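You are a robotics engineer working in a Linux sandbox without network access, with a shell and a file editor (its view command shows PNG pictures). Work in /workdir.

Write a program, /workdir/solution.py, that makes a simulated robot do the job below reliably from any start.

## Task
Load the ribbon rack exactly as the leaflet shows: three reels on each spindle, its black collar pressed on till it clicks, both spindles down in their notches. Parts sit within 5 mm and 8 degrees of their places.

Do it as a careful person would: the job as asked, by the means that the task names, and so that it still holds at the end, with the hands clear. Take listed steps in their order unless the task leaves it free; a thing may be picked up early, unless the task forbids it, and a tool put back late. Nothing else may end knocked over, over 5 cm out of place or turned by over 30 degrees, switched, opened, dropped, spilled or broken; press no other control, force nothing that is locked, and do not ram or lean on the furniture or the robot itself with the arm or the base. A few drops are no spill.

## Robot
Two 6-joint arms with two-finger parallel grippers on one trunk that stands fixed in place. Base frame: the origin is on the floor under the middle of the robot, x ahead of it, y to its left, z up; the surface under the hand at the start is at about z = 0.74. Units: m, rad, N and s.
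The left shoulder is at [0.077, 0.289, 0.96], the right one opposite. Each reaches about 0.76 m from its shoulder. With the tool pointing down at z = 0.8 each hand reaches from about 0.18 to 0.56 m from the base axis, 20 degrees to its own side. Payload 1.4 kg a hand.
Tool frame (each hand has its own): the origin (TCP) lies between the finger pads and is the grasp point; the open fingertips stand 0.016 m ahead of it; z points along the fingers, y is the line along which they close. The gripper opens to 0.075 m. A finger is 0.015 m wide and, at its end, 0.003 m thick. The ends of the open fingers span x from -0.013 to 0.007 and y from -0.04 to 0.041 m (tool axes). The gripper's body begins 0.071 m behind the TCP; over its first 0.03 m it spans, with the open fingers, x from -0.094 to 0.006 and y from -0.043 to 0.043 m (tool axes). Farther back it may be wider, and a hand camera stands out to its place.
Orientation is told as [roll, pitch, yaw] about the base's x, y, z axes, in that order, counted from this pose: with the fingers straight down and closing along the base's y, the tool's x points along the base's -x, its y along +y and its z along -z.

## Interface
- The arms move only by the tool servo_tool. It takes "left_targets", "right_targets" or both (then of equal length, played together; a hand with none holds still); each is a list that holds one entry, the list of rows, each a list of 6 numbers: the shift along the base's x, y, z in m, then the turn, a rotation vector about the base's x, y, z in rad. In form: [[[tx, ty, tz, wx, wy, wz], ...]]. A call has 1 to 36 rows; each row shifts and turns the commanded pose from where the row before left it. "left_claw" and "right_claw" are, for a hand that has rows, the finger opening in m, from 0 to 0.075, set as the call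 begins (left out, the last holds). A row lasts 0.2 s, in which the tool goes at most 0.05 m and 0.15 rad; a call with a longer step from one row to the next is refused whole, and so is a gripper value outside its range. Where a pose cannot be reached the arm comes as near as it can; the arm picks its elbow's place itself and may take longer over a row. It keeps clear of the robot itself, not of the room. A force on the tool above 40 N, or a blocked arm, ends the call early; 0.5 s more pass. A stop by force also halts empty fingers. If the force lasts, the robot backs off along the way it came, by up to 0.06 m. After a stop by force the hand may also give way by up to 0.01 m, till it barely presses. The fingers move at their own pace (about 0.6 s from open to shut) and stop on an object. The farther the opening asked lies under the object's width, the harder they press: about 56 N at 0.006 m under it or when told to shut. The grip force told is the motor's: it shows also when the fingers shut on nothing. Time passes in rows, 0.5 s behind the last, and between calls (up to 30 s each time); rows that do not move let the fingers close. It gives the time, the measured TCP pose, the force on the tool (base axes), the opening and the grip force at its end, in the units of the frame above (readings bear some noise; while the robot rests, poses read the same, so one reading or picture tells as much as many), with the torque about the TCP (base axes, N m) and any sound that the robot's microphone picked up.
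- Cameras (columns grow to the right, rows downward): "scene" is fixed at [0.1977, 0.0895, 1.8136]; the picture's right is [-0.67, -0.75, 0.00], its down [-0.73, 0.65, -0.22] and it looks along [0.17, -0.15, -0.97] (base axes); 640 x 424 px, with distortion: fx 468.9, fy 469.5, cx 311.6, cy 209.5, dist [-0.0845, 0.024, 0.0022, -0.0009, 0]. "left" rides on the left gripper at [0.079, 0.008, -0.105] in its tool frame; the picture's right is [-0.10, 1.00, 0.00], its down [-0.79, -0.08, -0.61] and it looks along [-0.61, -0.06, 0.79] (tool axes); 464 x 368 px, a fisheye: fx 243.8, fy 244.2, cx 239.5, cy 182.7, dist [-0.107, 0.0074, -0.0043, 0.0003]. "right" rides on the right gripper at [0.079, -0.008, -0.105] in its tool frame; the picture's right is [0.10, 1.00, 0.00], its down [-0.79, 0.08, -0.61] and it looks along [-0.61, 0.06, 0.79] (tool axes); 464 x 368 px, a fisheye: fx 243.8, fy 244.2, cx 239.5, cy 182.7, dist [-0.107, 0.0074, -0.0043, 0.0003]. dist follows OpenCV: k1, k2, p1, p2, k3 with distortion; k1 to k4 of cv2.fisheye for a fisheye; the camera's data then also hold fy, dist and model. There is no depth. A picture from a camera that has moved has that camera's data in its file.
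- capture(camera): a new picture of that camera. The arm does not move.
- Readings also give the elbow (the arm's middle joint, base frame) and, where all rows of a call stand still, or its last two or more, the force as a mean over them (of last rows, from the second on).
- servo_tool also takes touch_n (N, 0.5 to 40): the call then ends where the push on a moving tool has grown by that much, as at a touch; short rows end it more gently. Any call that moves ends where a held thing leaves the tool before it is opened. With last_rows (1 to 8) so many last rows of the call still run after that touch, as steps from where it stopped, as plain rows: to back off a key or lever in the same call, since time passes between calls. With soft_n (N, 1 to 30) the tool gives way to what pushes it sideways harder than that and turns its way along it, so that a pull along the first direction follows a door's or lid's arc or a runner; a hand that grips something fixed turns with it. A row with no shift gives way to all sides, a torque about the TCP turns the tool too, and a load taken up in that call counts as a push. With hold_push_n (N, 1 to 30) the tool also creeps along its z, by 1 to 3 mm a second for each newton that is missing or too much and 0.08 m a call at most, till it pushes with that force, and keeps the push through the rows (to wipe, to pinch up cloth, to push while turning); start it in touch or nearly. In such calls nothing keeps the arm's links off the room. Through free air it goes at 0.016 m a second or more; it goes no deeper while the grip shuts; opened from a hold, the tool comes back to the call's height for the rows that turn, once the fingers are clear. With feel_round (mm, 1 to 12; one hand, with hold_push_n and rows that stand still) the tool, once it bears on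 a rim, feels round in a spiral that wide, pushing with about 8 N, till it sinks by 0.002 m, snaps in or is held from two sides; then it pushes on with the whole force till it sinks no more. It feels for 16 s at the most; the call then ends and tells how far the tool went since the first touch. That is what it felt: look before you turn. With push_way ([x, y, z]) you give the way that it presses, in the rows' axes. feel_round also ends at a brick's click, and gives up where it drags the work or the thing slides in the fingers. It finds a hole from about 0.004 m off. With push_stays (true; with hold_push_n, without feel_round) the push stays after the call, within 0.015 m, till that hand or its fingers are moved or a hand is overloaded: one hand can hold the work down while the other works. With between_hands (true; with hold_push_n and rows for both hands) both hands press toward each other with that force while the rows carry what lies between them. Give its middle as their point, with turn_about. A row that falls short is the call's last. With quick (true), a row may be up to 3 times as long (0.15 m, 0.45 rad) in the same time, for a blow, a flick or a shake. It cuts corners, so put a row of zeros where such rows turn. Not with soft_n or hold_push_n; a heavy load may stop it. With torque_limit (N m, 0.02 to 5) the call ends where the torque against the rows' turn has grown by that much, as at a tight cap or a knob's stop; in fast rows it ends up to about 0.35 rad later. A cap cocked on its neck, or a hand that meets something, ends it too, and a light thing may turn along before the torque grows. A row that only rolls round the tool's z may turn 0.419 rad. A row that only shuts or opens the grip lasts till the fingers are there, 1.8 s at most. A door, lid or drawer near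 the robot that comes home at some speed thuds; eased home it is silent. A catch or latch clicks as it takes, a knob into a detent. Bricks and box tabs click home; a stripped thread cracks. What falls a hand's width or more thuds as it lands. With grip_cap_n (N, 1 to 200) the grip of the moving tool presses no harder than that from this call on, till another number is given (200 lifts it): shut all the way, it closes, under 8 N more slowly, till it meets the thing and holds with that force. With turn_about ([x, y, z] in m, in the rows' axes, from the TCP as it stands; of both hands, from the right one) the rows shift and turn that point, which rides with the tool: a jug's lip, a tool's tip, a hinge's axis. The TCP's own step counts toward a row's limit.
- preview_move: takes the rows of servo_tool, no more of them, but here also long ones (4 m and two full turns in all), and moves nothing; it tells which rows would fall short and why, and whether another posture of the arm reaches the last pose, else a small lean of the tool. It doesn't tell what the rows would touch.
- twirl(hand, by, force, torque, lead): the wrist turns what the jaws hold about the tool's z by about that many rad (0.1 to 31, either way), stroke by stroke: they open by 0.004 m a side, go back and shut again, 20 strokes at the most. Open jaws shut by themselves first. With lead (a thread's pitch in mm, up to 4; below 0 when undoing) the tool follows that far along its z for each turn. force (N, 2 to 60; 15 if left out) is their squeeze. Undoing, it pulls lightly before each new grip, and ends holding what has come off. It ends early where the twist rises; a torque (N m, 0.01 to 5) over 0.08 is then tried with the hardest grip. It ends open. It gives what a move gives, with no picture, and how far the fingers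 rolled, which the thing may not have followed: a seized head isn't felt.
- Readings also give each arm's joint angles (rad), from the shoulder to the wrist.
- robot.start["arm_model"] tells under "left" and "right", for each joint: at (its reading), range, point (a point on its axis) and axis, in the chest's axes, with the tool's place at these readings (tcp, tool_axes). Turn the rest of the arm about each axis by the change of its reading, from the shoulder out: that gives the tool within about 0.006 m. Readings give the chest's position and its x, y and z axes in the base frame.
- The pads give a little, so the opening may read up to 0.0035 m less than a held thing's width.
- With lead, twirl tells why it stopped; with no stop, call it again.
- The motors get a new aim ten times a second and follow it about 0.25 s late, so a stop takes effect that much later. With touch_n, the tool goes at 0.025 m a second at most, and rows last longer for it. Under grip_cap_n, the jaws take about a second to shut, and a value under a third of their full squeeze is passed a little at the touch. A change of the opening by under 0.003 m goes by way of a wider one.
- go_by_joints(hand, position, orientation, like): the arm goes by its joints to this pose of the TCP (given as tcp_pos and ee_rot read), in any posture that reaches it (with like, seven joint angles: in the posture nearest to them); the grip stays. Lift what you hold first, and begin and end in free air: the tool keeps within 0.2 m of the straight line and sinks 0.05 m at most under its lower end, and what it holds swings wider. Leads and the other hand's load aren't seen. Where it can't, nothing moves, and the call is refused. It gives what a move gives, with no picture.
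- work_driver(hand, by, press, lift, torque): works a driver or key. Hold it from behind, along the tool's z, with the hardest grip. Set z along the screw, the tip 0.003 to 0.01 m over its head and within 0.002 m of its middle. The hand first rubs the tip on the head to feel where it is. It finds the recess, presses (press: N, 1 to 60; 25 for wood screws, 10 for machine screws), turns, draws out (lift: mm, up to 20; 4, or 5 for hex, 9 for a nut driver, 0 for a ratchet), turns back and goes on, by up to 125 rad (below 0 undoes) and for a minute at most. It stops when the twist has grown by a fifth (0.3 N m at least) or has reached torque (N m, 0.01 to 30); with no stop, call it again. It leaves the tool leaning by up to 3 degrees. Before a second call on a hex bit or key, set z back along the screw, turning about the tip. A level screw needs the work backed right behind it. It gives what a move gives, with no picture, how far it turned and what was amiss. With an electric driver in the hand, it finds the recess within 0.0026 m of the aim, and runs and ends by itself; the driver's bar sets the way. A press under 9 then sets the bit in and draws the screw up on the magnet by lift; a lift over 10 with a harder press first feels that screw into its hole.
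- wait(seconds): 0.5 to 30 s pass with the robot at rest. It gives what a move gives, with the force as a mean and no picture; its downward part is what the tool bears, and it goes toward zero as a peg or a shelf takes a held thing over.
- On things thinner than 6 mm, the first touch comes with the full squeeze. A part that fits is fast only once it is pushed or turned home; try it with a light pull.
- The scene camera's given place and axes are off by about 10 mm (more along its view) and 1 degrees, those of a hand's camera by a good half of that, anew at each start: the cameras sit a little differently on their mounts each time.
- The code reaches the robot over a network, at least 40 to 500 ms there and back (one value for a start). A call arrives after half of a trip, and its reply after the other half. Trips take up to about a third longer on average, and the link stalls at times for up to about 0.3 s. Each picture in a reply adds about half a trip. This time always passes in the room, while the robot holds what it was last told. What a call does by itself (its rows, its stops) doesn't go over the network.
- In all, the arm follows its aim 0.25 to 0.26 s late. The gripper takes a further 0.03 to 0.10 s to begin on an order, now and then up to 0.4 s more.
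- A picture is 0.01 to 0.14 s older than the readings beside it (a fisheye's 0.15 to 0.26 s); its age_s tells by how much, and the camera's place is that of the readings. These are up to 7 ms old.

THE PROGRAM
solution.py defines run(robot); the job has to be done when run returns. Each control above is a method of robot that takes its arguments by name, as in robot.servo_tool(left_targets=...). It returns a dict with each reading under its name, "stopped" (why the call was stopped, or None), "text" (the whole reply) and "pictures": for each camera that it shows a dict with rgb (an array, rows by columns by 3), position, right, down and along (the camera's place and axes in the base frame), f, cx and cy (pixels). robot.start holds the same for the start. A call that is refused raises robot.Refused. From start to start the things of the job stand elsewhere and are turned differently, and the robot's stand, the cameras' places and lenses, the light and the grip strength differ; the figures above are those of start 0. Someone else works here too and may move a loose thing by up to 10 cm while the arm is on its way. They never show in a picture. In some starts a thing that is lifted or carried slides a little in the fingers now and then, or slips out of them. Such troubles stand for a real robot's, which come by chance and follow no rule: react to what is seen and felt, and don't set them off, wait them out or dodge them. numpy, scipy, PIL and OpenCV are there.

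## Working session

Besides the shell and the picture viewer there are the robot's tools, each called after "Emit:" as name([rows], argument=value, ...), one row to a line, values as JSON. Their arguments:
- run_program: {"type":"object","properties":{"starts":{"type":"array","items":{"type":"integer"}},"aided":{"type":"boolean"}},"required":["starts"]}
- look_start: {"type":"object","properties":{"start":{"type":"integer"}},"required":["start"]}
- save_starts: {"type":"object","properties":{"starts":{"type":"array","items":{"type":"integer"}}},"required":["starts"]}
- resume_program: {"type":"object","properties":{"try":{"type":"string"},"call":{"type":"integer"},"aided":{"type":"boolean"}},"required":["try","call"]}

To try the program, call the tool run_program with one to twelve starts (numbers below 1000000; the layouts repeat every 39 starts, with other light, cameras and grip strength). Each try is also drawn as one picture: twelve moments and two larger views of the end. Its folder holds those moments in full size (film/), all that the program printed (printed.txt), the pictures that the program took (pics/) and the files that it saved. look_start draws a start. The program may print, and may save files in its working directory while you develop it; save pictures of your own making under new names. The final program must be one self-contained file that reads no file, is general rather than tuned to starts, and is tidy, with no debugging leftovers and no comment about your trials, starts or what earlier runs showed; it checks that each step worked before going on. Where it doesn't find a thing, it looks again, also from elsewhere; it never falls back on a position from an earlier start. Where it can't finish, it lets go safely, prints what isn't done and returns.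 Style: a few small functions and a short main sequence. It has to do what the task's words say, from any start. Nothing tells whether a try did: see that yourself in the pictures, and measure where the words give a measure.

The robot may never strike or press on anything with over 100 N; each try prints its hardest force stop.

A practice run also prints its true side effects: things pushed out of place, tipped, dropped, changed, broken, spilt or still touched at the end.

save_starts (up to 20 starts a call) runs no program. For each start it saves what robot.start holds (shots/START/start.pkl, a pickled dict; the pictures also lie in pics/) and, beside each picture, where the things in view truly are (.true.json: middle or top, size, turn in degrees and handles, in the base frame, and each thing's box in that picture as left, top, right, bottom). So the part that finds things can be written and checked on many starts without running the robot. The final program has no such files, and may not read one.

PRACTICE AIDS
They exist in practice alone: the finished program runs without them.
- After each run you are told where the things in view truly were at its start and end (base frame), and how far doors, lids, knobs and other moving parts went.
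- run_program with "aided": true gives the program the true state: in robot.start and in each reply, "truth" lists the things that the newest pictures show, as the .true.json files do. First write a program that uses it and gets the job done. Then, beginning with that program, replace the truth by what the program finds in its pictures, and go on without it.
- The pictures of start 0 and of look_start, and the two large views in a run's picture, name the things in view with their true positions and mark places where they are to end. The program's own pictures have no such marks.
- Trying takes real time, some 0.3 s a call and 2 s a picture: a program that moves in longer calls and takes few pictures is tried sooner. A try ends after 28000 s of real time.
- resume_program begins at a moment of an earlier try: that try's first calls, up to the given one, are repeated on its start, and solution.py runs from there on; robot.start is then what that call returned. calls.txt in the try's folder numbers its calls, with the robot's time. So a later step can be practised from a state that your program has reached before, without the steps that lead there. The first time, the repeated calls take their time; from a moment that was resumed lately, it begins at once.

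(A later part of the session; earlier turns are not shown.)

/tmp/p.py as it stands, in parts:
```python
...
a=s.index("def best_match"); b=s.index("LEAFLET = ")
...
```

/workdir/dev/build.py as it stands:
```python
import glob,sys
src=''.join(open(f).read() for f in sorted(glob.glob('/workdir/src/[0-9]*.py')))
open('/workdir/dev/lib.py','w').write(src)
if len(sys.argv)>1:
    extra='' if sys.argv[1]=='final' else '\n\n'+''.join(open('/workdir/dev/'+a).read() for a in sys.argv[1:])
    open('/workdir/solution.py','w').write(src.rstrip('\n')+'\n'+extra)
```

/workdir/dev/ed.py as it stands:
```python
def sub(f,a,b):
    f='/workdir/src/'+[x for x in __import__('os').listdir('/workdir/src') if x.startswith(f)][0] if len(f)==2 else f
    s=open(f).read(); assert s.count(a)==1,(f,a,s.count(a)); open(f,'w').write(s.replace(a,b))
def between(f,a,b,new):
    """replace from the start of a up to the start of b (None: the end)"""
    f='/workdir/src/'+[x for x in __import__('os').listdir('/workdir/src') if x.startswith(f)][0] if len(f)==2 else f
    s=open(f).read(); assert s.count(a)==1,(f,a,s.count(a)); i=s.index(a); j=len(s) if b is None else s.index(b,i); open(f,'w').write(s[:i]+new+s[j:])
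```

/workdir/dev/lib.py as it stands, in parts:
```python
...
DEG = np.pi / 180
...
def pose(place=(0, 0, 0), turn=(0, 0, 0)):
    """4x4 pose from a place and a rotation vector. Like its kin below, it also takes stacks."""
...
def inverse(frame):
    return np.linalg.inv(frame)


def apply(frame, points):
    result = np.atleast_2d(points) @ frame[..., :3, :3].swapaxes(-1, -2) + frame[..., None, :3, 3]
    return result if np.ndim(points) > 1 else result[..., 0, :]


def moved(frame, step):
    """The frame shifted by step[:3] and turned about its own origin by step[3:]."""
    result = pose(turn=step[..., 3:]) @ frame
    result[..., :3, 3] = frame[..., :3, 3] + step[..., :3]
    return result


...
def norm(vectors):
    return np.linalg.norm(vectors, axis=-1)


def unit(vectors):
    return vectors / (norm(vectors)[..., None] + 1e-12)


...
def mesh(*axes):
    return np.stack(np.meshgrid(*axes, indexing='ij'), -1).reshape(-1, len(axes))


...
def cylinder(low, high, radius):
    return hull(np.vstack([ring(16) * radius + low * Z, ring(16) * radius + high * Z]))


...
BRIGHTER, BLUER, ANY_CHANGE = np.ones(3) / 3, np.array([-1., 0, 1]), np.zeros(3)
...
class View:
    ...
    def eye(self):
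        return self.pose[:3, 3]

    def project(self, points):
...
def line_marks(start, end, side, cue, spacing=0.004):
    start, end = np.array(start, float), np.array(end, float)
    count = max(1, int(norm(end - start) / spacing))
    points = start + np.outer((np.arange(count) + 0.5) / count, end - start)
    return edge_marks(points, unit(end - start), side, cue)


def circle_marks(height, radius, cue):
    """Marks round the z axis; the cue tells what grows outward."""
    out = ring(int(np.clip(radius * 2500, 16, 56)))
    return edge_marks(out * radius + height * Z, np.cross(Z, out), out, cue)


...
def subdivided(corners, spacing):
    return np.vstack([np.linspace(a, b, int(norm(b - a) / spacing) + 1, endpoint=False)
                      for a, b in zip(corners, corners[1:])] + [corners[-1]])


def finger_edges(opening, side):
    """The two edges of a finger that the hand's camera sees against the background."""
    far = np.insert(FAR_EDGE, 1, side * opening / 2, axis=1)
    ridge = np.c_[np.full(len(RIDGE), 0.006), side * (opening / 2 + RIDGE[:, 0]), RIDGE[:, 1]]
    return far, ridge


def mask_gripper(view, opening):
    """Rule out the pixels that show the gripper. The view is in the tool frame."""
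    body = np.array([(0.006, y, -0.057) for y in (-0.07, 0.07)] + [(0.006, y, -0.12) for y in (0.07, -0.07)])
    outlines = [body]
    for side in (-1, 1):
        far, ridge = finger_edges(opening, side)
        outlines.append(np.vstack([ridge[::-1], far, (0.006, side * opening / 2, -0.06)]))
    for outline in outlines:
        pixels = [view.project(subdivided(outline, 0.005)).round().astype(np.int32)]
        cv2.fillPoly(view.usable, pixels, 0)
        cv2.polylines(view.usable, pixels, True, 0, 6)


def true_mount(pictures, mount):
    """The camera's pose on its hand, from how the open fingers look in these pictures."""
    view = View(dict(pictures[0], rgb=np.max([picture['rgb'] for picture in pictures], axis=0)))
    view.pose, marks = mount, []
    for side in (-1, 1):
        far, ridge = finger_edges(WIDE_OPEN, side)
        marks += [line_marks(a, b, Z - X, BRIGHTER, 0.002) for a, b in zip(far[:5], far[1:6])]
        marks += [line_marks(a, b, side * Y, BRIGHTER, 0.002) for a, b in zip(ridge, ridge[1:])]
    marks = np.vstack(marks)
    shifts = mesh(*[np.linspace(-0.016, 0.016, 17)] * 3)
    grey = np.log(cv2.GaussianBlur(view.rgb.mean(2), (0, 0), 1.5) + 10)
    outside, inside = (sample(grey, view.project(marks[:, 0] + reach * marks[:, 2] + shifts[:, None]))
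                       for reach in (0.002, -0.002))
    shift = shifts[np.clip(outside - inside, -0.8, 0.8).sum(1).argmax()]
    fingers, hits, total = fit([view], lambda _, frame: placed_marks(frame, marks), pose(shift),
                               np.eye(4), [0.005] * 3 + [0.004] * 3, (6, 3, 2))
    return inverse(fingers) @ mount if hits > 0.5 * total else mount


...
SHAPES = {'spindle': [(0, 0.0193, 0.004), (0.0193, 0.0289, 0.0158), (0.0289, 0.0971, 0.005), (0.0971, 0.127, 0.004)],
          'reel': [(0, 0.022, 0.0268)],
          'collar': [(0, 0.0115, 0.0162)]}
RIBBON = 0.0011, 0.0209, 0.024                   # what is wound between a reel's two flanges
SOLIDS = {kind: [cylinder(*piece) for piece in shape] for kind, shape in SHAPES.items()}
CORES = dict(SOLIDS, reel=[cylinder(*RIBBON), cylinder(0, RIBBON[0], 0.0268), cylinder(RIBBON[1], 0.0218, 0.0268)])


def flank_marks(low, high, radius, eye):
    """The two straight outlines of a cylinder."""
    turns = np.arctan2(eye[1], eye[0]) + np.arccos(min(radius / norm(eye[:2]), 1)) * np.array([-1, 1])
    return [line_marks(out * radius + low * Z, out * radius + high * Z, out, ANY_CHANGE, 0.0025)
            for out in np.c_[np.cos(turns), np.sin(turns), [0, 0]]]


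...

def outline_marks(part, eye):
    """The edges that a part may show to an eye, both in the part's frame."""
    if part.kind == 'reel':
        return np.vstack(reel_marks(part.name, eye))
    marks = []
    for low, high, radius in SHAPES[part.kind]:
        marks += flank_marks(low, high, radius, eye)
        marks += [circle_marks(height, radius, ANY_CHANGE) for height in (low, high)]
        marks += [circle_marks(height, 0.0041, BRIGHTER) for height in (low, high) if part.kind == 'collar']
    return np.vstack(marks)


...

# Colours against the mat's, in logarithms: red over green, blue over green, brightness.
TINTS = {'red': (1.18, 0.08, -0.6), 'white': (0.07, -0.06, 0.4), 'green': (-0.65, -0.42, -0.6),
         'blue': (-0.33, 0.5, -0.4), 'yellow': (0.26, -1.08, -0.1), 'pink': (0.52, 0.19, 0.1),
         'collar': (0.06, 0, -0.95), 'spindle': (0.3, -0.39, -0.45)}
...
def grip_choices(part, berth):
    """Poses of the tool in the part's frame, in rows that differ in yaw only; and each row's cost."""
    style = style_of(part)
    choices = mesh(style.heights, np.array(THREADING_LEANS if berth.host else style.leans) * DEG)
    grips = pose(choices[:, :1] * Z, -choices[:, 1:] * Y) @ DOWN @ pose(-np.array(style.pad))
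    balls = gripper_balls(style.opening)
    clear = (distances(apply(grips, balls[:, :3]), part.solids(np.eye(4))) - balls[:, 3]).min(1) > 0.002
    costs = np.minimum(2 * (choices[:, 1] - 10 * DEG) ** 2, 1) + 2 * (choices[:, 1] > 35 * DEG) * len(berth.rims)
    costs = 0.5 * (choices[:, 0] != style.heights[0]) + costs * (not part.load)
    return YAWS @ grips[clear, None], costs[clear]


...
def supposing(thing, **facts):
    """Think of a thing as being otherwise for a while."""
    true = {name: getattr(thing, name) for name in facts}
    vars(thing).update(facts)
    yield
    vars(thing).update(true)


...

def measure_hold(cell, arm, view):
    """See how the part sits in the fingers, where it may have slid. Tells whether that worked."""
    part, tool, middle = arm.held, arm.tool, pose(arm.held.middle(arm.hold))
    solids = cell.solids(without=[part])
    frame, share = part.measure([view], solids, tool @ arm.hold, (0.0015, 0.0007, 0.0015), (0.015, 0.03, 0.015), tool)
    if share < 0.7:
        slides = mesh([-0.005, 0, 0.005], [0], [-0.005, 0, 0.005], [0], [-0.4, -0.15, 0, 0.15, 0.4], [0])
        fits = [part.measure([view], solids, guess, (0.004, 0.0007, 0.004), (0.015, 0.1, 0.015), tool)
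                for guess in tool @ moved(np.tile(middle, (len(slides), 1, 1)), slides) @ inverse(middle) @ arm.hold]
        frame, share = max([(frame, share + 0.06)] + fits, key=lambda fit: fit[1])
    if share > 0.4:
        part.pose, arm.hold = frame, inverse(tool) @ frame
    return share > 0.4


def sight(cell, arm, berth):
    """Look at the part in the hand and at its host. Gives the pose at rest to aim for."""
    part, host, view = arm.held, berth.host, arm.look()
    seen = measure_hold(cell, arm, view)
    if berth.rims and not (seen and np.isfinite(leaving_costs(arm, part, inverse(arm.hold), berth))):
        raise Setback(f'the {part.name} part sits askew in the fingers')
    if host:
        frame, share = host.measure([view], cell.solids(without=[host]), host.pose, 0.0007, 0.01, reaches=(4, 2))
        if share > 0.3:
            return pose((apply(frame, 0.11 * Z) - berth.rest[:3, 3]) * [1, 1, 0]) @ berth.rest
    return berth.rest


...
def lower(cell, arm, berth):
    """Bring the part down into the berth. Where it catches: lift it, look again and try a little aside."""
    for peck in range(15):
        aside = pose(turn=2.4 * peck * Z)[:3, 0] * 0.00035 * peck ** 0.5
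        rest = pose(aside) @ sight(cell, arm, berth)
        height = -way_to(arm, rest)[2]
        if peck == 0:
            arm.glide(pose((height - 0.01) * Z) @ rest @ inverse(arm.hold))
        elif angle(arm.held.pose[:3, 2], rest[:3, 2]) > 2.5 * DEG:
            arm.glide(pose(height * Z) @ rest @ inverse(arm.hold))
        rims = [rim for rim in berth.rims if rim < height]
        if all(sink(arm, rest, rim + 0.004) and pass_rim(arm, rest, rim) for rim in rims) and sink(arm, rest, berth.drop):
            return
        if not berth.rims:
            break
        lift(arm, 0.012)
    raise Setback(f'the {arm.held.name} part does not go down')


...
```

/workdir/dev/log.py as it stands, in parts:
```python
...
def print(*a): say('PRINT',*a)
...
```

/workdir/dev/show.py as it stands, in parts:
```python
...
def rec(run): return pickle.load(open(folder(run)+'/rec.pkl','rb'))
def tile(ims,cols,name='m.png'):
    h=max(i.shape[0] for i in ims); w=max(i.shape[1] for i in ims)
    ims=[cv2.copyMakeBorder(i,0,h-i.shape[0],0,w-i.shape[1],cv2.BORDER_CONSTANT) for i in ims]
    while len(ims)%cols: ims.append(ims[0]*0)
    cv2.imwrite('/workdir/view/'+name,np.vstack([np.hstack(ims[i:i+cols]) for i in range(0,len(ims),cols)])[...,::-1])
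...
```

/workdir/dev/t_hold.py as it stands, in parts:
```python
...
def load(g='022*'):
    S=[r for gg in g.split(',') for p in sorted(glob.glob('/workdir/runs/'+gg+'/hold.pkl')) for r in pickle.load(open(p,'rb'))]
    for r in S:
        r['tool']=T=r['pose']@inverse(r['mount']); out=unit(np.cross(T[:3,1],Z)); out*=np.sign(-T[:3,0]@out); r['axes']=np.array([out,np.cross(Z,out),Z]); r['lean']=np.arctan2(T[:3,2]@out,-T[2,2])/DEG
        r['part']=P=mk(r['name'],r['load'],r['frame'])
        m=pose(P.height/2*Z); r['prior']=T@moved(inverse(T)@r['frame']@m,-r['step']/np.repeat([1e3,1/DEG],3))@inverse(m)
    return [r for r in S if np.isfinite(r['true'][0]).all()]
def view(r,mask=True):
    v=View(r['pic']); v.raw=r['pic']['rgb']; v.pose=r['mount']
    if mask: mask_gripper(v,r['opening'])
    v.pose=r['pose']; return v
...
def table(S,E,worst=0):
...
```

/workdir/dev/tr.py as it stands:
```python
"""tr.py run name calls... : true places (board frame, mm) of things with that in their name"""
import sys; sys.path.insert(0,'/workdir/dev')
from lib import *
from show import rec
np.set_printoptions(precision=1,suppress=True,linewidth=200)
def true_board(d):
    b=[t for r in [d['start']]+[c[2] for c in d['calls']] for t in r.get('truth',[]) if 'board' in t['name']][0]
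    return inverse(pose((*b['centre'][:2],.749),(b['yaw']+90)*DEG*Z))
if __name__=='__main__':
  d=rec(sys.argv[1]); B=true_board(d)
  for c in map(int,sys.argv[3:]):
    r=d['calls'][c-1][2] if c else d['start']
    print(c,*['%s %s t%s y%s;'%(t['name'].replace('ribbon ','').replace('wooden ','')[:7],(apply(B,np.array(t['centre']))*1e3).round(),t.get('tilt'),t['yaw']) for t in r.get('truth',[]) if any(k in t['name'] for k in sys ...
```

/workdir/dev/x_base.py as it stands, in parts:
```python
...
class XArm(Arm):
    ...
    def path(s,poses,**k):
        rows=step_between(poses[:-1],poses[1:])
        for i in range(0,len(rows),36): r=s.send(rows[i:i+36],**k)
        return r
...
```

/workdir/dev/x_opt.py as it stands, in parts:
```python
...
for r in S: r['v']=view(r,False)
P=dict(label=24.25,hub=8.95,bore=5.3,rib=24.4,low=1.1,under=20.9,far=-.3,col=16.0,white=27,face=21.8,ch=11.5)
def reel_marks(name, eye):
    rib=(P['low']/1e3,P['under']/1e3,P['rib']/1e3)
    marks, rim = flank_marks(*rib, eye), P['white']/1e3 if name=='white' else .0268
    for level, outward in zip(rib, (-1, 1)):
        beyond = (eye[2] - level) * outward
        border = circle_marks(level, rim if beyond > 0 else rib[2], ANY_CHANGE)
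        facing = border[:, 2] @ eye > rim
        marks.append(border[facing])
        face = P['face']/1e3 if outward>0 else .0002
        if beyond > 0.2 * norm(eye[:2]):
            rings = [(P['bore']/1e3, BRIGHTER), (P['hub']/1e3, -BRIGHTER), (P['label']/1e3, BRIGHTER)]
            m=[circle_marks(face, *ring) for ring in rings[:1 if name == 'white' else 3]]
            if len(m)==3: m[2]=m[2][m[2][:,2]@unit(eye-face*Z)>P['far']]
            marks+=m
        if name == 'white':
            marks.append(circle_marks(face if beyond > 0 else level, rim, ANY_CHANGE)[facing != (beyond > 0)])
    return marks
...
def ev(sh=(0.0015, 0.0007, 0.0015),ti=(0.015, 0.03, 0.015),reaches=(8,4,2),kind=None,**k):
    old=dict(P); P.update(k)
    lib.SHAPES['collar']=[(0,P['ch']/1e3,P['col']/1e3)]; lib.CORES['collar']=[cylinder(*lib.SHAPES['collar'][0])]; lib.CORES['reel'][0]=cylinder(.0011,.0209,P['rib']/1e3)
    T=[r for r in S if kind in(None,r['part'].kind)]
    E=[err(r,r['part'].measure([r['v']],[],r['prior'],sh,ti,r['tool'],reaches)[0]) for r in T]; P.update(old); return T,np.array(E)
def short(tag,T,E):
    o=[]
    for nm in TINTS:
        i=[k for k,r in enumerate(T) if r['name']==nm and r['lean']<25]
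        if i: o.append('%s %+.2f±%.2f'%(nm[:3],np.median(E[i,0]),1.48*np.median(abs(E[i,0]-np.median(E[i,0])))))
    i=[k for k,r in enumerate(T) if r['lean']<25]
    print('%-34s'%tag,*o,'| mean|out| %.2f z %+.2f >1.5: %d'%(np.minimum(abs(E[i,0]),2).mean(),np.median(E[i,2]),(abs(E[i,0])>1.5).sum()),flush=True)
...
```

View /workdir/view/m.png

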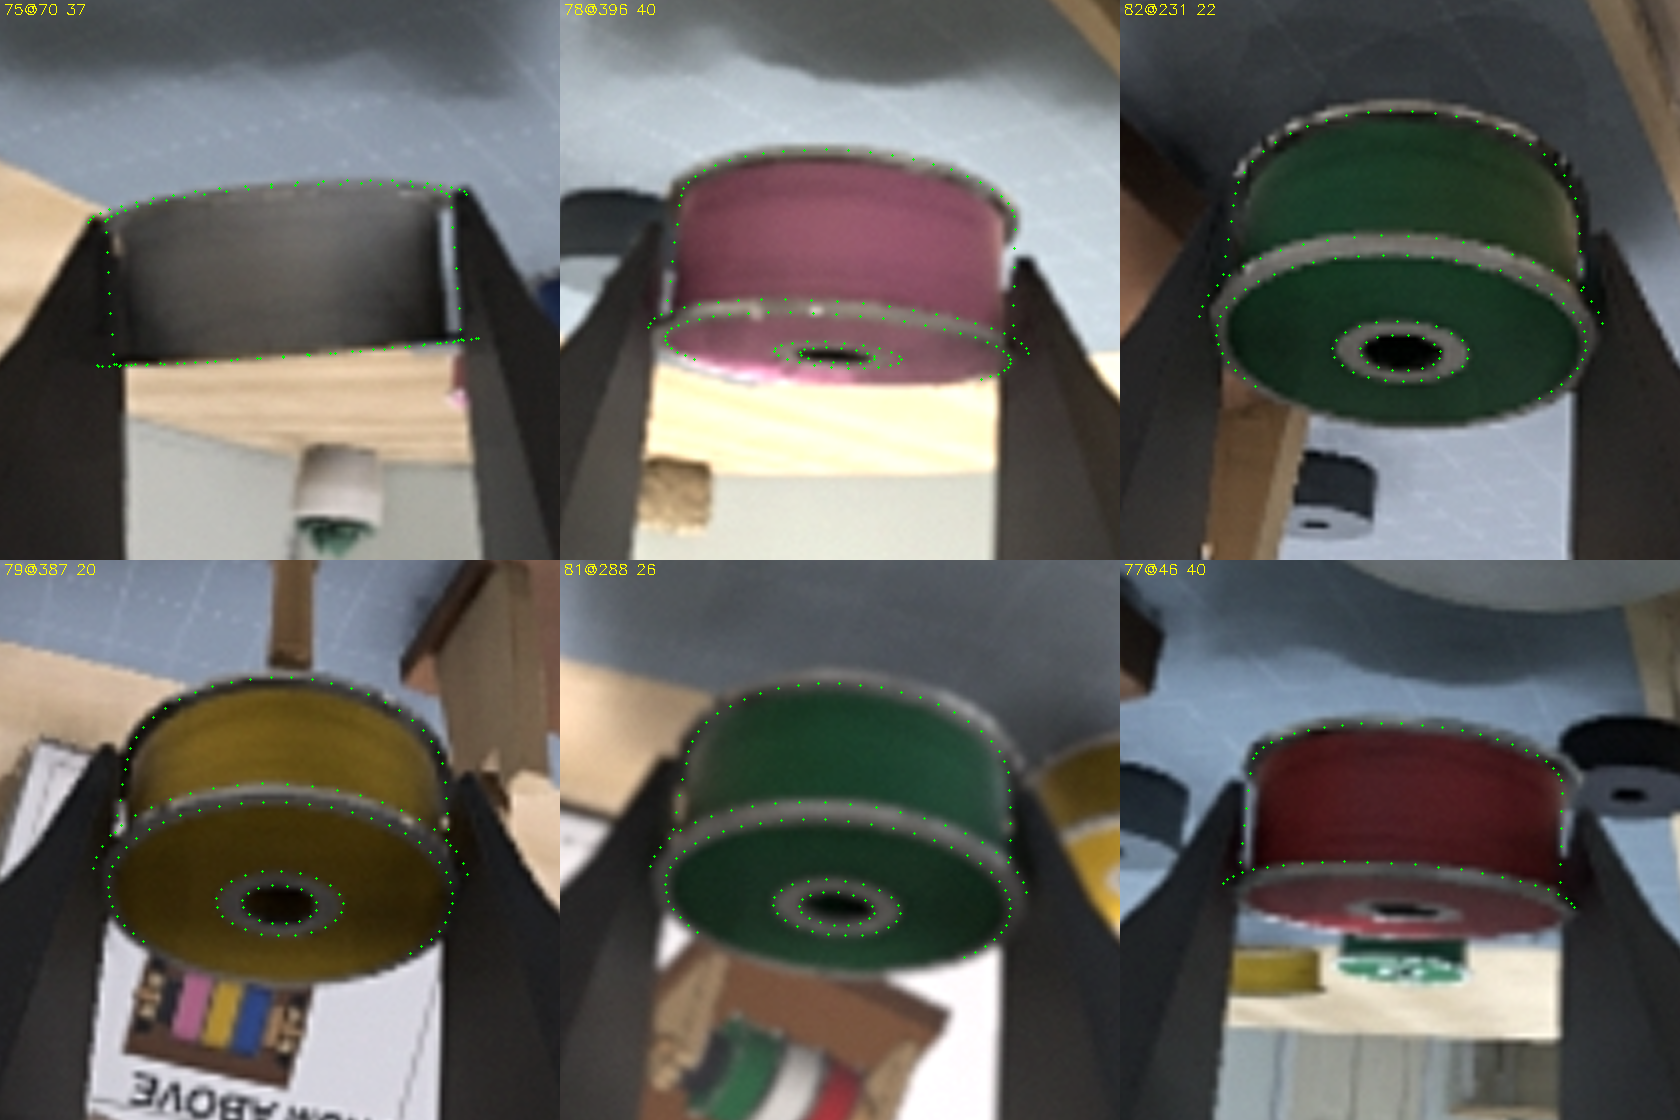

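```bash
cd /workdir && python3 - <<'E'
s=open('dev/x_opt.py').read()
s=s.replace("""    marks, rim = flank_marks(*rib, eye), P['white']/1e3 if name=='white' else .0268
""","""    marks, rim = flank_marks(*rib, eye), P['white']/1e3 if name=='white' else .0268
    t=np.array([TINTS[name][0],0,TINTS[name][1]])-[.07,0,-.06]; pale=-unit(t-t.mean())*P['gain']*(name!='white')
    for m in marks: m[:,3]=pale
""").replace("border = circle_marks(level, rim if beyond > 0 else rib[2], ANY_CHANGE)","border = circle_marks(level, rim if beyond > 0 else rib[2], -pale if beyond>0 else pale)")
s=s.replace("(P['hub']/1e3, -BRIGHTER), (P['label']/1e3, BRIGHTER)]","(P['hub']/1e3, -BRIGHTER*P['lum']-pale*P['chr']), (P['label']/1e3, BRIGHTER*P['lum']+pale*P['chr'])]")
s=s.replace("ch=11.5)","ch=11.5,gain=1,lum=1,chr=0)")
open('dev/x_opt.py','w').write(s)
E
cat > dev/x_o2.py <<'E'
from x_opt import *
P.update(label=24.35,rib=24.5,far=-.5,col=15.85,white=26.9)
for k in [{},dict(chr=.7),dict(chr=1,lum=0),dict(chr=1,lum=.4),dict(chr=1,lum=0,far=-2),dict(chr=1,lum=.4,far=-2)]:
    T,E=ev(reaches=(6,3,2,2),kind='reel',**k); short(str(k),T,E); print('   ',[(T[k]['st'],T[k]['call'],T[k]['name'],round(T[k]['lean']),E[k,0].round(1).item()) for k in np.argsort(-abs(E[:,0]))[:6]])
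E
time python3 dev/x_o2.py
```

```text
{}                                 red -0.61±0.20 whi +0.16±0.37 gre -0.46±0.35 blu +0.06±0.46 yel -0.50±0.51 pin +0.09±0.18 | mean|out| 0.45 z -0.05 >1.5: 1
    [(75, 70, 'white', 37, 9.8), (82, 231, 'green', 22, 1.7), (77, 46, 'red', 40, -1.7), (77, 272, 'yellow', 20, -1.4), (80, 113, 'green', 20, -1.3), (75, 273, 'yellow', 20, -1.3)]
{'chr': 0.7}                       red -0.63±0.20 whi +0.16±0.37 gre -0.45±0.38 blu +0.03±0.47 yel -0.54±0.49 pin +0.07±0.20 | mean|out| 0.45 z -0.03 >1.5: 1
    [(75, 70, 'white', 37, 9.8), (77, 46, 'red', 40, -1.6), (82, 231, 'green', 22, 1.5), (77, 272, 'yellow', 20, -1.5), (80, 113, 'green', 20, -1.3), (75, 273, 'yellow', 20, -1.3)]
{'chr': 1, 'lum': 0}               red -0.67±0.31 whi +0.16±0.37 gre -0.55±0.29 blu -0.06±0.43 yel -0.56±0.45 pin -0.02±0.19 | mean|out| 0.48 z +0.06 >1.5: 2
    [(75, 70, 'white', 37, 9.8), (82, 231, 'green', 22, 2.8), (77, 272, 'yellow', 20, -1.7), (81, 468, 'yellow', 38, -1.5), (77, 46, 'red', 40, -1.5), (80, 113, 'green', 20, -1.4)]
{'chr': 1, 'lum': 0.4}             red -0.67±0.21 whi +0.16±0.37 gre -0.48±0.41 blu -0.02±0.47 yel -0.56±0.46 pin +0.09±0.19 | mean|out| 0.45 z +0.01 >1.5: 2
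    [(75, 70, 'white', 37, 9.8), (77, 46, 'red', 40, -1.6), (77, 272, 'yellow', 20, -1.5), (82, 231, 'green', 22, 1.5), (81, 468, 'yellow', 38, -1.4), (80, 113, 'green', 20, -1.4)]
{'chr': 1, 'lum': 0, 'far': -2}    red -0.69±0.24 whi +0.16±0.37 gre -0.47±0.26 blu -0.01±0.45 yel -0.52±0.50 pin +0.03±0.20 | mean|out| 0.46 z +0.04 >1.5: 1
    [(75, 70, 'white', 37, 9.8), (82, 231, 'green', 22, 2.5), (77, 272, 'yellow', 20, -1.4), (80, 113, 'green', 20, -1.4), (78, 161, 'green', 10, -1.3), (77, 46, 'red', 40, -1.2)]
{'chr': 1, 'lum': 0.4, 'far': -2}  red -0.66±0.27 whi +0.16±0.37 gre -0.50±0.33 blu +0.05±0.36 yel -0.55±0.43 pin +0.09±0.24 | mean|out| 0.44 z -0.06 >1.5: 0
    [(75, 70, 'white', 37, 9.8), (77, 46, 'red', 40, -1.6), (80, 113, 'green', 20, -1.5), (77, 272, 'yellow', 20, -1.4), (78, 161, 'green', 10, -1.1), (71, 213, 'yellow', 18, -1.0)]
real	0m23.320s
user	0m21.847s
sys	0m1.630s
```

```bash
cd /workdir && cat > dev/x_o2.py <<'E'
from x_opt import *
P.update(label=24.35,rib=24.5,far=-2,col=15.85,white=26.9,chr=1,lum=.5)
for k in [dict(rib=24.3),dict(rib=24.3,label=24.25,white=27),dict(rib=24.2,white=27),dict(rib=24.3,label=24.3,white=27,low=1.3),dict(rib=24.3,label=24.3,white=27,low=1.3,face=21.9,under=20.7),dict(rib=24.3,label=24.3,white=27,sh=(.001,.0007,.001)),dict(rib=24.3,label=24.3,white=27,bore=5.5,hub=9)]:
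    T,E=ev(reaches=(6,3,2,2),kind='reel',**k); short(' '.join('%s%s'%(a[0],b) for a,b in k.items()),T,E)
T,E=ev(reaches=(6,3,2,2),rib=24.3,label=24.3,white=27); table(T,E,8)
for st in range(71,83): print(st,*['%s%s%+.1f'%(r['name'][:3],r['cam'][0],e[0]) for r,e in zip(T,E) if r['st']==st and r['host']])
E
time python3 dev/x_o2.py
```

```text
r24.3                              red -0.38±0.29 whi +0.40±0.48 gre -0.23±0.42 blu +0.31±0.40 yel -0.29±0.34 pin +0.31±0.28 | mean|out| 0.38 z -0.25 >1.5: 0
r24.3 l24.25 w27                   red -0.23±0.29 whi +0.29±0.48 gre -0.06±0.39 blu +0.44±0.43 yel -0.16±0.34 pin +0.49±0.30 | mean|out| 0.37 z -0.35 >1.5: 0
r24.2 w27                          red -0.22±0.35 whi +0.42±0.42 gre -0.07±0.47 blu +0.45±0.37 yel -0.18±0.25 pin +0.42±0.32 | mean|out| 0.38 z -0.27 >1.5: 0
r24.3 l24.3 w27 l1.3               red -0.11±0.28 whi +0.44±0.33 gre +0.10±0.45 blu +0.56±0.44 yel -0.08±0.25 pin +0.50±0.31 | mean|out| 0.38 z -0.35 >1.5: 0
r24.3 l24.3 w27 l1.3 f21.9 u20.7   red -0.18±0.29 whi +0.29±0.55 gre +0.05±0.52 blu +0.45±0.46 yel -0.14±0.28 pin +0.48±0.35 | mean|out| 0.37 z -0.22 >1.5: 0
r24.3 l24.3 w27 s(0.001, 0.0007, 0.001) red -0.23±0.37 whi +0.34±0.49 gre -0.07±0.43 blu +0.40±0.41 yel -0.14±0.38 pin +0.45±0.37 | mean|out| 0.38 z -0.30 >1.5: 1
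r24.3 l24.3 w27 b5.5 h9            red -0.30±0.24 whi +0.28±0.48 gre -0.12±0.34 blu +0.40±0.44 yel -0.22±0.33 pin +0.38±0.27 | mean|out| 0.36 z -0.27 >1.5: 0
  reel    -99.. -5 n 13 median [-0.1 -0.2 -0.2] std [0.34, 0.3, 0.32] max out 0.7
  reel     -5..  5 n  6 median [ 0.   0.1 -0.5] std [0.18, 0.43, 0.6] max out 0.3
  reel      5.. 15 n 42 median [ 0.1 -0.2 -0.3] std [0.44, 0.36, 0.33] max out 1.0
  reel     15.. 27 n 31 median [-0.1  0.  -0.3] std [0.51, 0.39, 0.39] max out 1.1
  reel     27..199 n  5 median [-0.5  0.2  0. ] std [4.06, 0.64, 1.22] max out 9.6
  collar  -99.. -5 n  7 median [-0.2 -0.2 -0.1] std [0.35, 0.38, 0.69] max out 0.6
  collar    5.. 15 n 12 median [ 0.1 -0.1  0.5] std [0.53, 0.28, 0.44] max out 1.1
  collar   15.. 27 n 10 median [-0.1  0.5  0.3] std [0.6, 1.16, 0.61] max out 1.7
  collar   27..199 n  2 median [-0.2  0.   0.3] std [0.1, 0.39, 0.22] max out 0.3
red -0.32±0.16  white 0.45±0.40  green -0.12±0.48  blue 0.49±0.30  yellow -0.23±0.36  pink 0.43±0.33  collar -0.02±0.58  
[(75, 70, 'white', 37, [9.6, -1.5, -2.8]), (81, 542, 'collar', 20, [-1.7, 3.9, 2.1]), (76, 276, 'collar', 21, [-1.0, 1.0, 0.3]), (80, 113, 'green', 20, [-1.1, 0.6, 0.0]), (78, 418, 'pink', 10, [1.0, 0.7, -0.8]), (80, 272, 'yellow', 20, [-0.6, 1.0, 0.5]), (77, 46, 'red', 40, [-1.1, 0.2, 0.0]), (74, 203, 'collar', 9, [-1.1, -0.1, 0.9])]
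71 redr+0.4 whil+0.6 grel-0.2 colr+0.0 blur+0.2 yelr-0.0 pinr+0.5 colr+0.7
72 redr-0.4 whir-0.1 grer+0.3 colr-0.6 blur+0.8 yelr+0.0 pinr+0.8 colr+0.2
73 redr-0.3 whil+0.4 grel-0.2 colr-0.8 blur+0.7 yell-0.4 pinr+0.0 coll+0.3
74 redr-0.5 whir-0.3 grer+0.0 colr-1.1 blur+0.1 yelr-0.0 pinr+0.4 colr+0.0
75 redr-0.3 whir+0.5 grer-0.1 colr+0.6 blur+0.1 yelr+0.1 pinr+0.4 colr-0.1
76 redr-0.5 whil+1.0 grel-0.2 colr+0.7 blur+0.6 yell-0.5 pinr-0.1 coll-1.0
77 redr-0.3 whir+0.4 grer+0.4 colr+0.2 blur+0.5 yelr-0.0 pinr+0.4 colr+0.2
78 redr-0.3 whir+0.5 grer+0.8 colr+0.5 blur+0.6 yelr-0.1 pinr+1.0 colr+0.3
79 redr+0.1 whir-0.1 grer+0.1 colr-0.1 blur+0.9 yelr-0.2 pinr-0.1 colr-0.0
80 redr+0.0 whil+1.0 grel-1.1 colr+0.2 blur+0.2 yell-0.6
81 redr+0.3 whir-0.4 grer+0.3 grer+0.4 colr-0.1 blur+0.0 yelr+0.3 pinr+0.2 colr-1.7
82 redr-0.3 whil+0.1 grer-0.2 grer-0.2 coll-0.2 blur+0.0 yell-0.2 pinr+0.4 coll+0.3
real	0m34.763s
user	0m33.237s
sys	0m1.686s
```

```bash
cd /workdir && cat > /tmp/e.py <<'E'
import sys; sys.path.insert(0,'/workdir/dev')
from ed import *
sub('05',"'reel': [(0, 0.022, 0.0268)],","'reel': [(0, 0.022, 0.0269)],")
sub('05',"'collar': [(0, 0.0115, 0.0162)]}","'collar': [(0, 0.0115, 0.01585)]}")
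sub('05',"RIBBON = 0.0011, 0.0209, 0.024                   #","RIBBON = 0.0011, 0.0209, 0.02435                 #")
sub('05',"""CORES = dict(SOLIDS, reel=[cylinder(*RIBBON), cylinder(0, RIBBON[0], 0.0268), cylinder(RIBBON[1], 0.0218, 0.0268)])
""","""CORES = dict(SOLIDS, reel=[cylinder(*RIBBON), cylinder(0, RIBBON[0], 0.0269), cylinder(RIBBON[1], 0.0218, 0.0269)])
# Colours against the mat's, in logarithms: red over green, blue over green, brightness.
TINTS = {'red': (1.18, 0.08, -0.6), 'white': (0.07, -0.06, 0.4), 'green': (-0.65, -0.42, -0.6),
         'blue': (-0.33, 0.5, -0.4), 'yellow': (0.26, -1.08, -0.1), 'pink': (0.52, 0.19, 0.1),
         'collar': (0.06, 0, -0.95), 'spindle': (0.3, -0.39, -0.45)}
""")
between('06',"# Colours against the mat's","CELL =","")
between('05',"def flank_marks","def outline_marks",'''def flank_marks(low, high, radius, eye, cue=ANY_CHANGE):
    """The two straight outlines of a cylinder."""
    turns = np.arctan2(eye[1], eye[0]) + np.arccos(min(radius / norm(eye[:2]), 1)) * np.array([-1, 1])
    return [line_marks(out * radius + low * Z, out * radius + high * Z, out, cue, 0.0025)
            for out in np.c_[np.cos(turns), np.sin(turns), [0, 0]]]


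def reel_marks(name, eye):
    """A reel shows where ribbon and flanges meet, and the bore and label on its nearer face."""
    red, blue, _ = np.subtract(TINTS['white'], TINTS[name])
    paler = unit(np.array([red, 0, blue]) - (red + blue) / 3)
    marks, rim = flank_marks(*RIBBON, eye, paler), SHAPES['reel'][0][2]
    for level, outward in zip(RIBBON, (-1, 1)):
        beyond = (eye[2] - level) * outward
        border = circle_marks(level, rim, -paler) if beyond > 0 else circle_marks(level, RIBBON[2], paler)
        facing = border[:, 2] @ eye > rim
        marks.append(border[facing])
        face = level + 0.0009 * outward
        if beyond > 0.2 * norm(eye[:2]):
            rings = [(0.0054, BRIGHTER), (0.009, -paler - BRIGHTER / 2), (0.0243, paler + BRIGHTER / 2)]
            marks += [circle_marks(face, *ring) for ring in rings[:1 if name == 'white' else 3]]
        if name == 'white':
            marks.append(circle_marks(face if beyond > 0 else level, rim, ANY_CHANGE)[facing != (beyond > 0)])
    return marks


''')
between('04',"def mask_gripper","def true_mount",'''def mask_gripper(view, opening):
    """Rule out the pixels that show the gripper. The view is in the tool frame."""
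    def rule_out(outline):
        pixels = [view.project(subdivided(outline, 0.005)).round().astype(np.int32)]
        cv2.fillPoly(view.usable, pixels, 0)
        cv2.polylines(view.usable, pixels, True, 0, 6)

    rule_out(np.array([(0.006, y, -0.057) for y in (-0.07, 0.07)] + [(0.006, y, -0.12) for y in (0.07, -0.07)]))
    view.with_fingers = view.usable.copy()
    for side in (-1, 1):
        far, ridge = finger_edges(opening, side)
        rule_out(np.vstack([ridge[::-1], far, (0.006, side * opening / 2, -0.06)]))


''')
between('10',"def measure_hold","def sight",'''def measure_hold(cell, arm, view):
    """See how the part sits in the fingers, where it may have slid. Tells whether that worked."""
    def measure(hold, shift, tilt):
        with supposing(view, usable=view.usable if part.load else view.with_fingers):
            return part.measure([view], solids, tool @ hold, (shift, 0.0007, shift), (0.015, tilt, 0.015), tool, (6, 3, 2, 2))

    part, tool, middle = arm.held, arm.tool, pose(arm.held.middle(arm.hold))
    solids = cell.solids(without=[part])
    frame, share = measure(arm.hold, 0.0015, 0.03)
    if share < 0.7:
        slides = mesh([-0.005, 0, 0.005], [0], [-0.005, 0, 0.005], [0], [-0.4, -0.15, 0, 0.15, 0.4], [0])
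        holds = moved(np.tile(middle, (len(slides), 1, 1)), slides) @ inverse(middle) @ arm.hold
        frame, share = max([(frame, share + 0.06)] + [measure(hold, 0.004, 0.1) for hold in holds], key=itemgetter(1))
    if share > 0.4:
        part.pose, arm.hold = frame, inverse(tool) @ frame
    return share > 0.4


''')
sub('09',"costs = np.minimum(2 * (choices[:, 1] - 10 * DEG) ** 2, 1) +","costs = np.minimum((15 if berth.host else 2) * (choices[:, 1] - 10 * DEG) ** 2, 1) +")
sub('10',"0.00035 * peck ** 0.5","0.0004 * peck ** 0.5")
E
python3 /tmp/e.py && python3 dev/build.py && python3 dev/tr.py 22/80 rack,spindle 150 155 158 160 162 164 166 168 170 172 175 180 && awk '$1>=148 && $1<=176' runs/022_start80/log.txt | cut -c1-200
```

```text
150 spindle [   0. -135.   65.] t0 y144.0; spindle [-98.  73.  64.] t0 y-169.0; rack [20.  0. 47.] t0 y-90.0;
155 spindle [   0. -135.   65.] t0 y144.0; spindle [-98.  73.  64.] t0 y-169.0; rack [20.  0. 47.] t0 y-90.0;
158 spindle [   0. -135.   65.] t0 y144.0; spindle [-98.  73.  64.] t0 y-169.0; rack [20.  0. 47.] t0 y-90.0;
160 spindle [  -3. -136.   98.] t1 y144.0; spindle [-98.  73.  64.] t0 y-169.0; rack [20.  0. 47.] t0 y-90.0;
162 spindle [-20.   0. 107.] t89 y-1.0; spindle [-98.  73.  64.] t0 y-169.0; rack [20.  0. 47.] t0 y-90.0;
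164 spindle [-21.   2.  96.] t91 y0.0; spindle [-98.  73.  64.] t0 y-169.0; rack [20.  0. 47.] t0 y-90.0;
166 spindle [-20.   2.  88.] t91 y0.0; spindle [-98.  73.  64.] t0 y-169.0; rack [20.  0. 47.] t0 y-90.0;
168 spindle [-19.   3.  89.] t91 y0.0; spindle [-98.  73.  64.] t0 y-169.0; rack [20.  0. 47.] t0 y-90.0;
170 spindle [-17.   6.  81.] t94 y2.0; spindle [-98.  73.  64.] t0 y-169.0; rack [20.  0. 47.] t0 y-90.0;
172 spindle [-19.   6.  79.] t95 y2.0; spindle [-98.  73.  64.] t0 y-169.0; rack [20.  0. 47.] t0 y-90.0;
175 spindle [-21.  -1.  66.] t91 y1.0; spindle [-98.  73.  64.] t0 y-169.0; rack [20.  0. 47.] t0 y-90.0;
180 spindle [-21.  -1.  56.] t90 y0.0; spindle [-98.  73.  64.] t0 y-169.0; rack [20.  0. 47.] t0 y-90.0;
 148   243s      glide r [  -3.8 -136.8  118. ] lag [-0.4 -0.7 -1.3] F [8.7 6.4 0.2] 
 149   244s      grip r [  -4.2 -136.6  117.7] lag [-0.6 -0.1 -0.9] F [1.1 0.5 0.7] 
 150   246s      glide r [  -7.5 -139.6  168.7] lag [-1.2  1.1  3.8] F [-0.8 -0.2 -1.3] 
 151   246s   look r  748/1060 [ 0.1 -0.3 -0.2 -0.1  0.  -0.1]
 151   246s     loc collar 0 0.70 [70.1 68.4] at [   0.4 -135.    98.4] moved [ 0.4 -0.  -0. ] axis [ 0.2  0.1 57.3]
 151   246s     loc collar 0 0.70 [70.1 68.4] at [   0.4 -135.    98.4] moved [ 0.4 -0.  -0. ] axis [ 0.2  0.1 57.3]
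 151   246s TAKE spindle by right cost 1.0 lean -40 from [   0.1 -135.3    0. ] to [-20.   64.2  55.5]
 153   257s      travel r [   5.2 -149.6  124.9] lag [-1.7  0.2 -3.8] F [0.9 0.4 0.9] 
 154   257s   look r  648/915 [ 1.7 -3.   0.8  0.1 -0.2 -0.1]
 154   257s     loc spindle 4 0.82 [82.  58.4 80.2] at [   0.4 -136.6    1. ] moved [ 0.2 -1.   1. ] axis [-0.2  0.5 57.3]
 155   260s      glide r [   2.4 -144.4   92.9] lag [-1.   2.7  1.1] F [ 2.6  0.  -1.7] 
 156   260s   look r  540/762 [-0.8 -0.3 -1.1 -0.   0.1 -0.1]
 156   260s     loc spindle 4 0.85 [84.5 54.1 84.5] at [   0.2 -135.5    1. ] moved [-0.1  0.4  0. ] axis [-0.  -0.1 57.3]
 157   262s      nudge r [ -1.7  12.3 -21.4] [   0.3 -130.9   76. ] lag [-1.4  0.9 -4.7] F [-1.8  0.4  1.2] 
 158   262s      nudge r [-0.4 -1.4 -5.6] [   0.3 -130.9   71. ] lag [-2.3  0.1 -5.2] F [ 1.  -1.4  1.7] 
 159   264s      grip r [  -0.9 -131.6   69.1] lag [-1.3  1.1 -3.2] F [0.6 0.2 2.5] 
 160   265s      glide r [  -4.3 -136.8   36.3] lag [3. 1. 5.] F [-3.4 -1.  -3.2] 
 160   265s   held, opening 52.7 force 44
 160   265s PUT spindle [-20.   64.2  55.5]
 162   274s      travel r [-20.1  60.9 109.1] lag [ 1.1  2.7 -0.1] F [-0.3  0.1  0.3] 
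 163   274s   look r  373/603 [ 0.3  0.1 -1.8 -0.4  0.2  0.4]
 163   274s     hold spindle True 0.59 best 0.75 [ 2.4  0.9  1.  -0.1  1.7 -0.1] foot [-19.9  60.3 102.4]
 164   281s      glide r [-21.4  62.   93.3] lag [0.6 2.8 1.1] F [-1.1 -0.3  1. ] 
 165   282s      nudge r [ 0.9  1.5 -5.7] [-20.8  61.8  85.7] lag [0.9 4.5 2.9] F [-0.9 -0.2  1.1] 
 165   282s   rim at [-20.   64.2  84.5]
 166   283s      nudge r [0.5 1.7 0. ] [-20.2  62.   85.5] lag [1.8 5.3 3. ] F [-1.5 -1.8 -0.4] 
 167   284s      nudge r [0.2 1.5 0. ] [-19.5  62.9  85. ] lag [1.8 5.4 3.6] F [-1.6 -2.1 -0.1] 
 168   285s      nudge r [-0.3  0.9  0. ] [-19.3  63.6  85.9] lag [1.5 5.5 2.8] F [-1.7 -2.3  0.7] 
 169   286s      nudge r [ -0.4   0.4 -15.1] [-16.6  67.   78.4] lag [-1.5  2.5 -4.2] F [-0.8 -1.5  2. ] 
 169   286s   RIM spindle right 84 True calls 4
 170   287s      nudge r [-2.3 -2.  -2. ] [-17.4  68.1  78.2] lag [-3.2 -0.6 -5.6] F [0.  0.4 1.3] 
 170   287s   rim at [-20.   64.2  72.5]
 171   288s      nudge r [-1.9 -2.7 -2.4] [-18.2  67.7  77.8] lag [-4.5 -2.7 -7.1] F [1.3 1.4 0.9] 
 172   288s      nudge r [-1.3 -2.5 -1.4] [-19.5  67.6  77.3] lag [-5.1 -4.7 -7.6] F [2.2 3.2 1.1] 
 173   289s      nudge r [-0.5 -2.4 -0.5] [-20.3  67.   77.1] lag [-5.8 -5.8 -7.7] F [ 2.1  2.1 -0.3] 
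 174   290s      nudge r [-0.1 -2.  -0.1] [-21.3  65.6  77.1] lag [-4.9 -6.3 -7.8] F [ 5.1  5.  -1.1] 
 175   291s      nudge r [  0.6  -1.  -13.1] [-22.3  60.8  63.3] lag [-3.  -2.4 -7.6] F [0.3 0.2 0.6] 
 175   291s   RIM spindle right 73 True calls 5
 176   292s      nudge r [ 1.5  2.4 -7.1] [-21.6  61.   53.2] lag [-2.  -0.4 -4.8] F [-3.1 -3.7  2.7] 
```

```bash
cd /workdir && cat > dev/x_rack.py <<'E'
from tr import *
import glob,pickle
for p in sorted(x for g in sys.argv[1].split(',') for x in glob.glob('/workdir/runs/'+g)):
    d=pickle.load(open(p+'/rec.pkl','rb')); B=true_board(d); last=None; o=[]
    for i,c in enumerate(d['calls']):
        for t in c[2].get('truth',[]):
            if 'rack' in t['name']:
                s=(*(apply(B,np.array(t['centre']))*1e3).round().tolist(),t['tilt'],t['yaw'])
                if last and s!=last: o.append((i+1,s))
                if not last: o.append((0,s))
                last=s
    if len(o)>1: print(p[-7:],o[:12])
E
python3 dev/x_rack.py "022*"; awk '$1>=176 && $1<=184' runs/022_start80/log.txt | cut -c1-200
```

```text
start73 [(0, (20.0, 0.0, 47.0, 0, -90.0)), (400, (20.0, 0.0, 48.0, 0, -90.0)), (402, (20.0, 0.0, 47.0, 0, -90.0))]
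start74 [(0, (20.0, 0.0, 47.0, 0, -90.0)), (235, (20.0, 0.0, 48.0, 0, -90.0)), (236, (20.0, 0.0, 47.0, 0, -90.0)), (425, (20.0, 0.0, 48.0, 0, -90.0)), (426, (20.0, 0.0, 47.0, 0, -90.0))]
start75 [(0, (20.0, 0.0, 47.0, 0, -90.0)), (417, (20.0, 0.0, 48.0, 0, -90.0)), (418, (20.0, 1.0, 48.0, 1, -90.0)), (419, (20.0, 0.0, 47.0, 0, -90.0))]
start76 [(0, (20.0, 0.0, 47.0, 0, -90.0)), (310, (20.0, 0.0, 48.0, 0, -90.0)), (311, (20.0, 0.0, 47.0, 0, -90.0)), (312, (20.0, 0.0, 48.0, 0, -90.0)), (313, (20.0, 0.0, 47.0, 0, -90.0))]
start78 [(0, (20.0, 0.0, 47.0, 0, -90.0)), (240, (20.0, 1.0, 48.0, 1, -90.0)), (242, (20.0, 1.0, 48.0, 0, -90.0)), (244, (20.0, 0.0, 48.0, 0, -90.0)), (245, (20.0, 1.0, 48.0, 1, -90.0)), (246, (20.0, 1.0, 47.0, 0, -90.0)), (251, (20.0, 1.0, 48.0, 1, -90.0)), (252, (20.0, 1.0, 47.0, 0, -90.0)), (553, (20.0, 1.0, 48.0, 0, -90.0)), (554, (20.0, 1.0, 48.0, 1, -90.0)), (555, (20.0, 1.0, 47.0, 0, -90.0))]
start80 [(0, (20.0, 0.0, 47.0, 0, -90.0)), (269, (22.0, 2.0, 47.0, 0, -92.0))]
start81 [(0, (20.0, 0.0, 47.0, 0, -90.0)), (402, (20.0, 0.0, 48.0, 0, -90.0)), (405, (19.0, 1.0, 47.0, 0, -91.0)), (442, (20.0, 1.0, 47.0, 0, -91.0)), (497, (19.0, 1.0, 47.0, 0, -91.0)), (500, (20.0, 1.0, 47.0, 0, -91.0)), (521, (19.0, 1.0, 47.0, 0, -91.0)), (525, (20.0, 1.0, 47.0, 0, -91.0)), (566, (19.0, 1.0, 47.0, 0, -91.0)), (585, (20.0, 1.0, 47.0, 0, -91.0)), (599, (20.0, 2.0, 48.0, 0, -91.0)), (601, (21.0, 3.0, 47.0, 0, -89.0))]
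 176   292s      nudge r [ 1.5  2.4 -7.1] [-21.6  61.   53.2] lag [-2.  -0.4 -4.8] F [-3.1 -3.7  2.7] 
 177   293s      glide r [-19.9  -6.   52.1] lag [-0.8  0.3 -0.8] F [ 1.   0.6 -0.2] 
 178   294s      grip r [-20.   -6.1  51.9] lag [-0.6  0.3 -0.6] F [ 0.5 -0.2 -0.2] 
 179   296s      glide r [-25.5 -28.6  99.9] lag [-1.4 -1.5  0.8] F [ 1.1  2.  -0.1] 
 180   296s   look r  330/536 [ 0.4 -0.2  0.3  0.  -0.  -0. ]
 180   296s     loc spindle 4 0.57 [56.7 53.1] at [-21.   60.2  56.6] moved [-0.8 -4.   0.4] axis [  0.2 -57.3  -0.6]
 180   296s     loc spindle 4 0.57 [56.7 53.1] at [-21.   60.2  56.6] moved [-0.8 -4.   0.4] axis [  0.2 -57.3  -0.6]
 180   296s TAKE spindle by right cost 0.4 lean 30 from [-98.   73.4  -0. ] to [   0.  -135.     1.5]
 181   304s      travel r [-108.8   54.7  132.6] lag [ 1.3  1.3 -1.2] F [-0.9 -2.  -0.6] 
 182   304s   look r  498/707 [-1.4  0.3 -2.2 -0.3  0.  -0. ]
 182   304s     loc spindle 0 0.88 [86.5 87.6 84. ] at [-98.   73.1  -0.1] moved [ 0.2 -0.5 -0.1] axis [ 0.   0.1 57.3]
 183   306s      glide r [-105.5   62.5  105. ] lag [ 0.7  0.5 -2.8] F [-1.4 -2.8  0.4] 
 184   306s   look r  373/598 [ 1.3  0.  -0.3 -0.  -0.1 -0.1]
 184   306s     loc spindle 0 0.86 [85.9 85.9 81.3] at [-97.8  73.5  -0.6] moved [ 0.4  0.8 -0.4] axis [ 0.2  0.4 57.3]
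```

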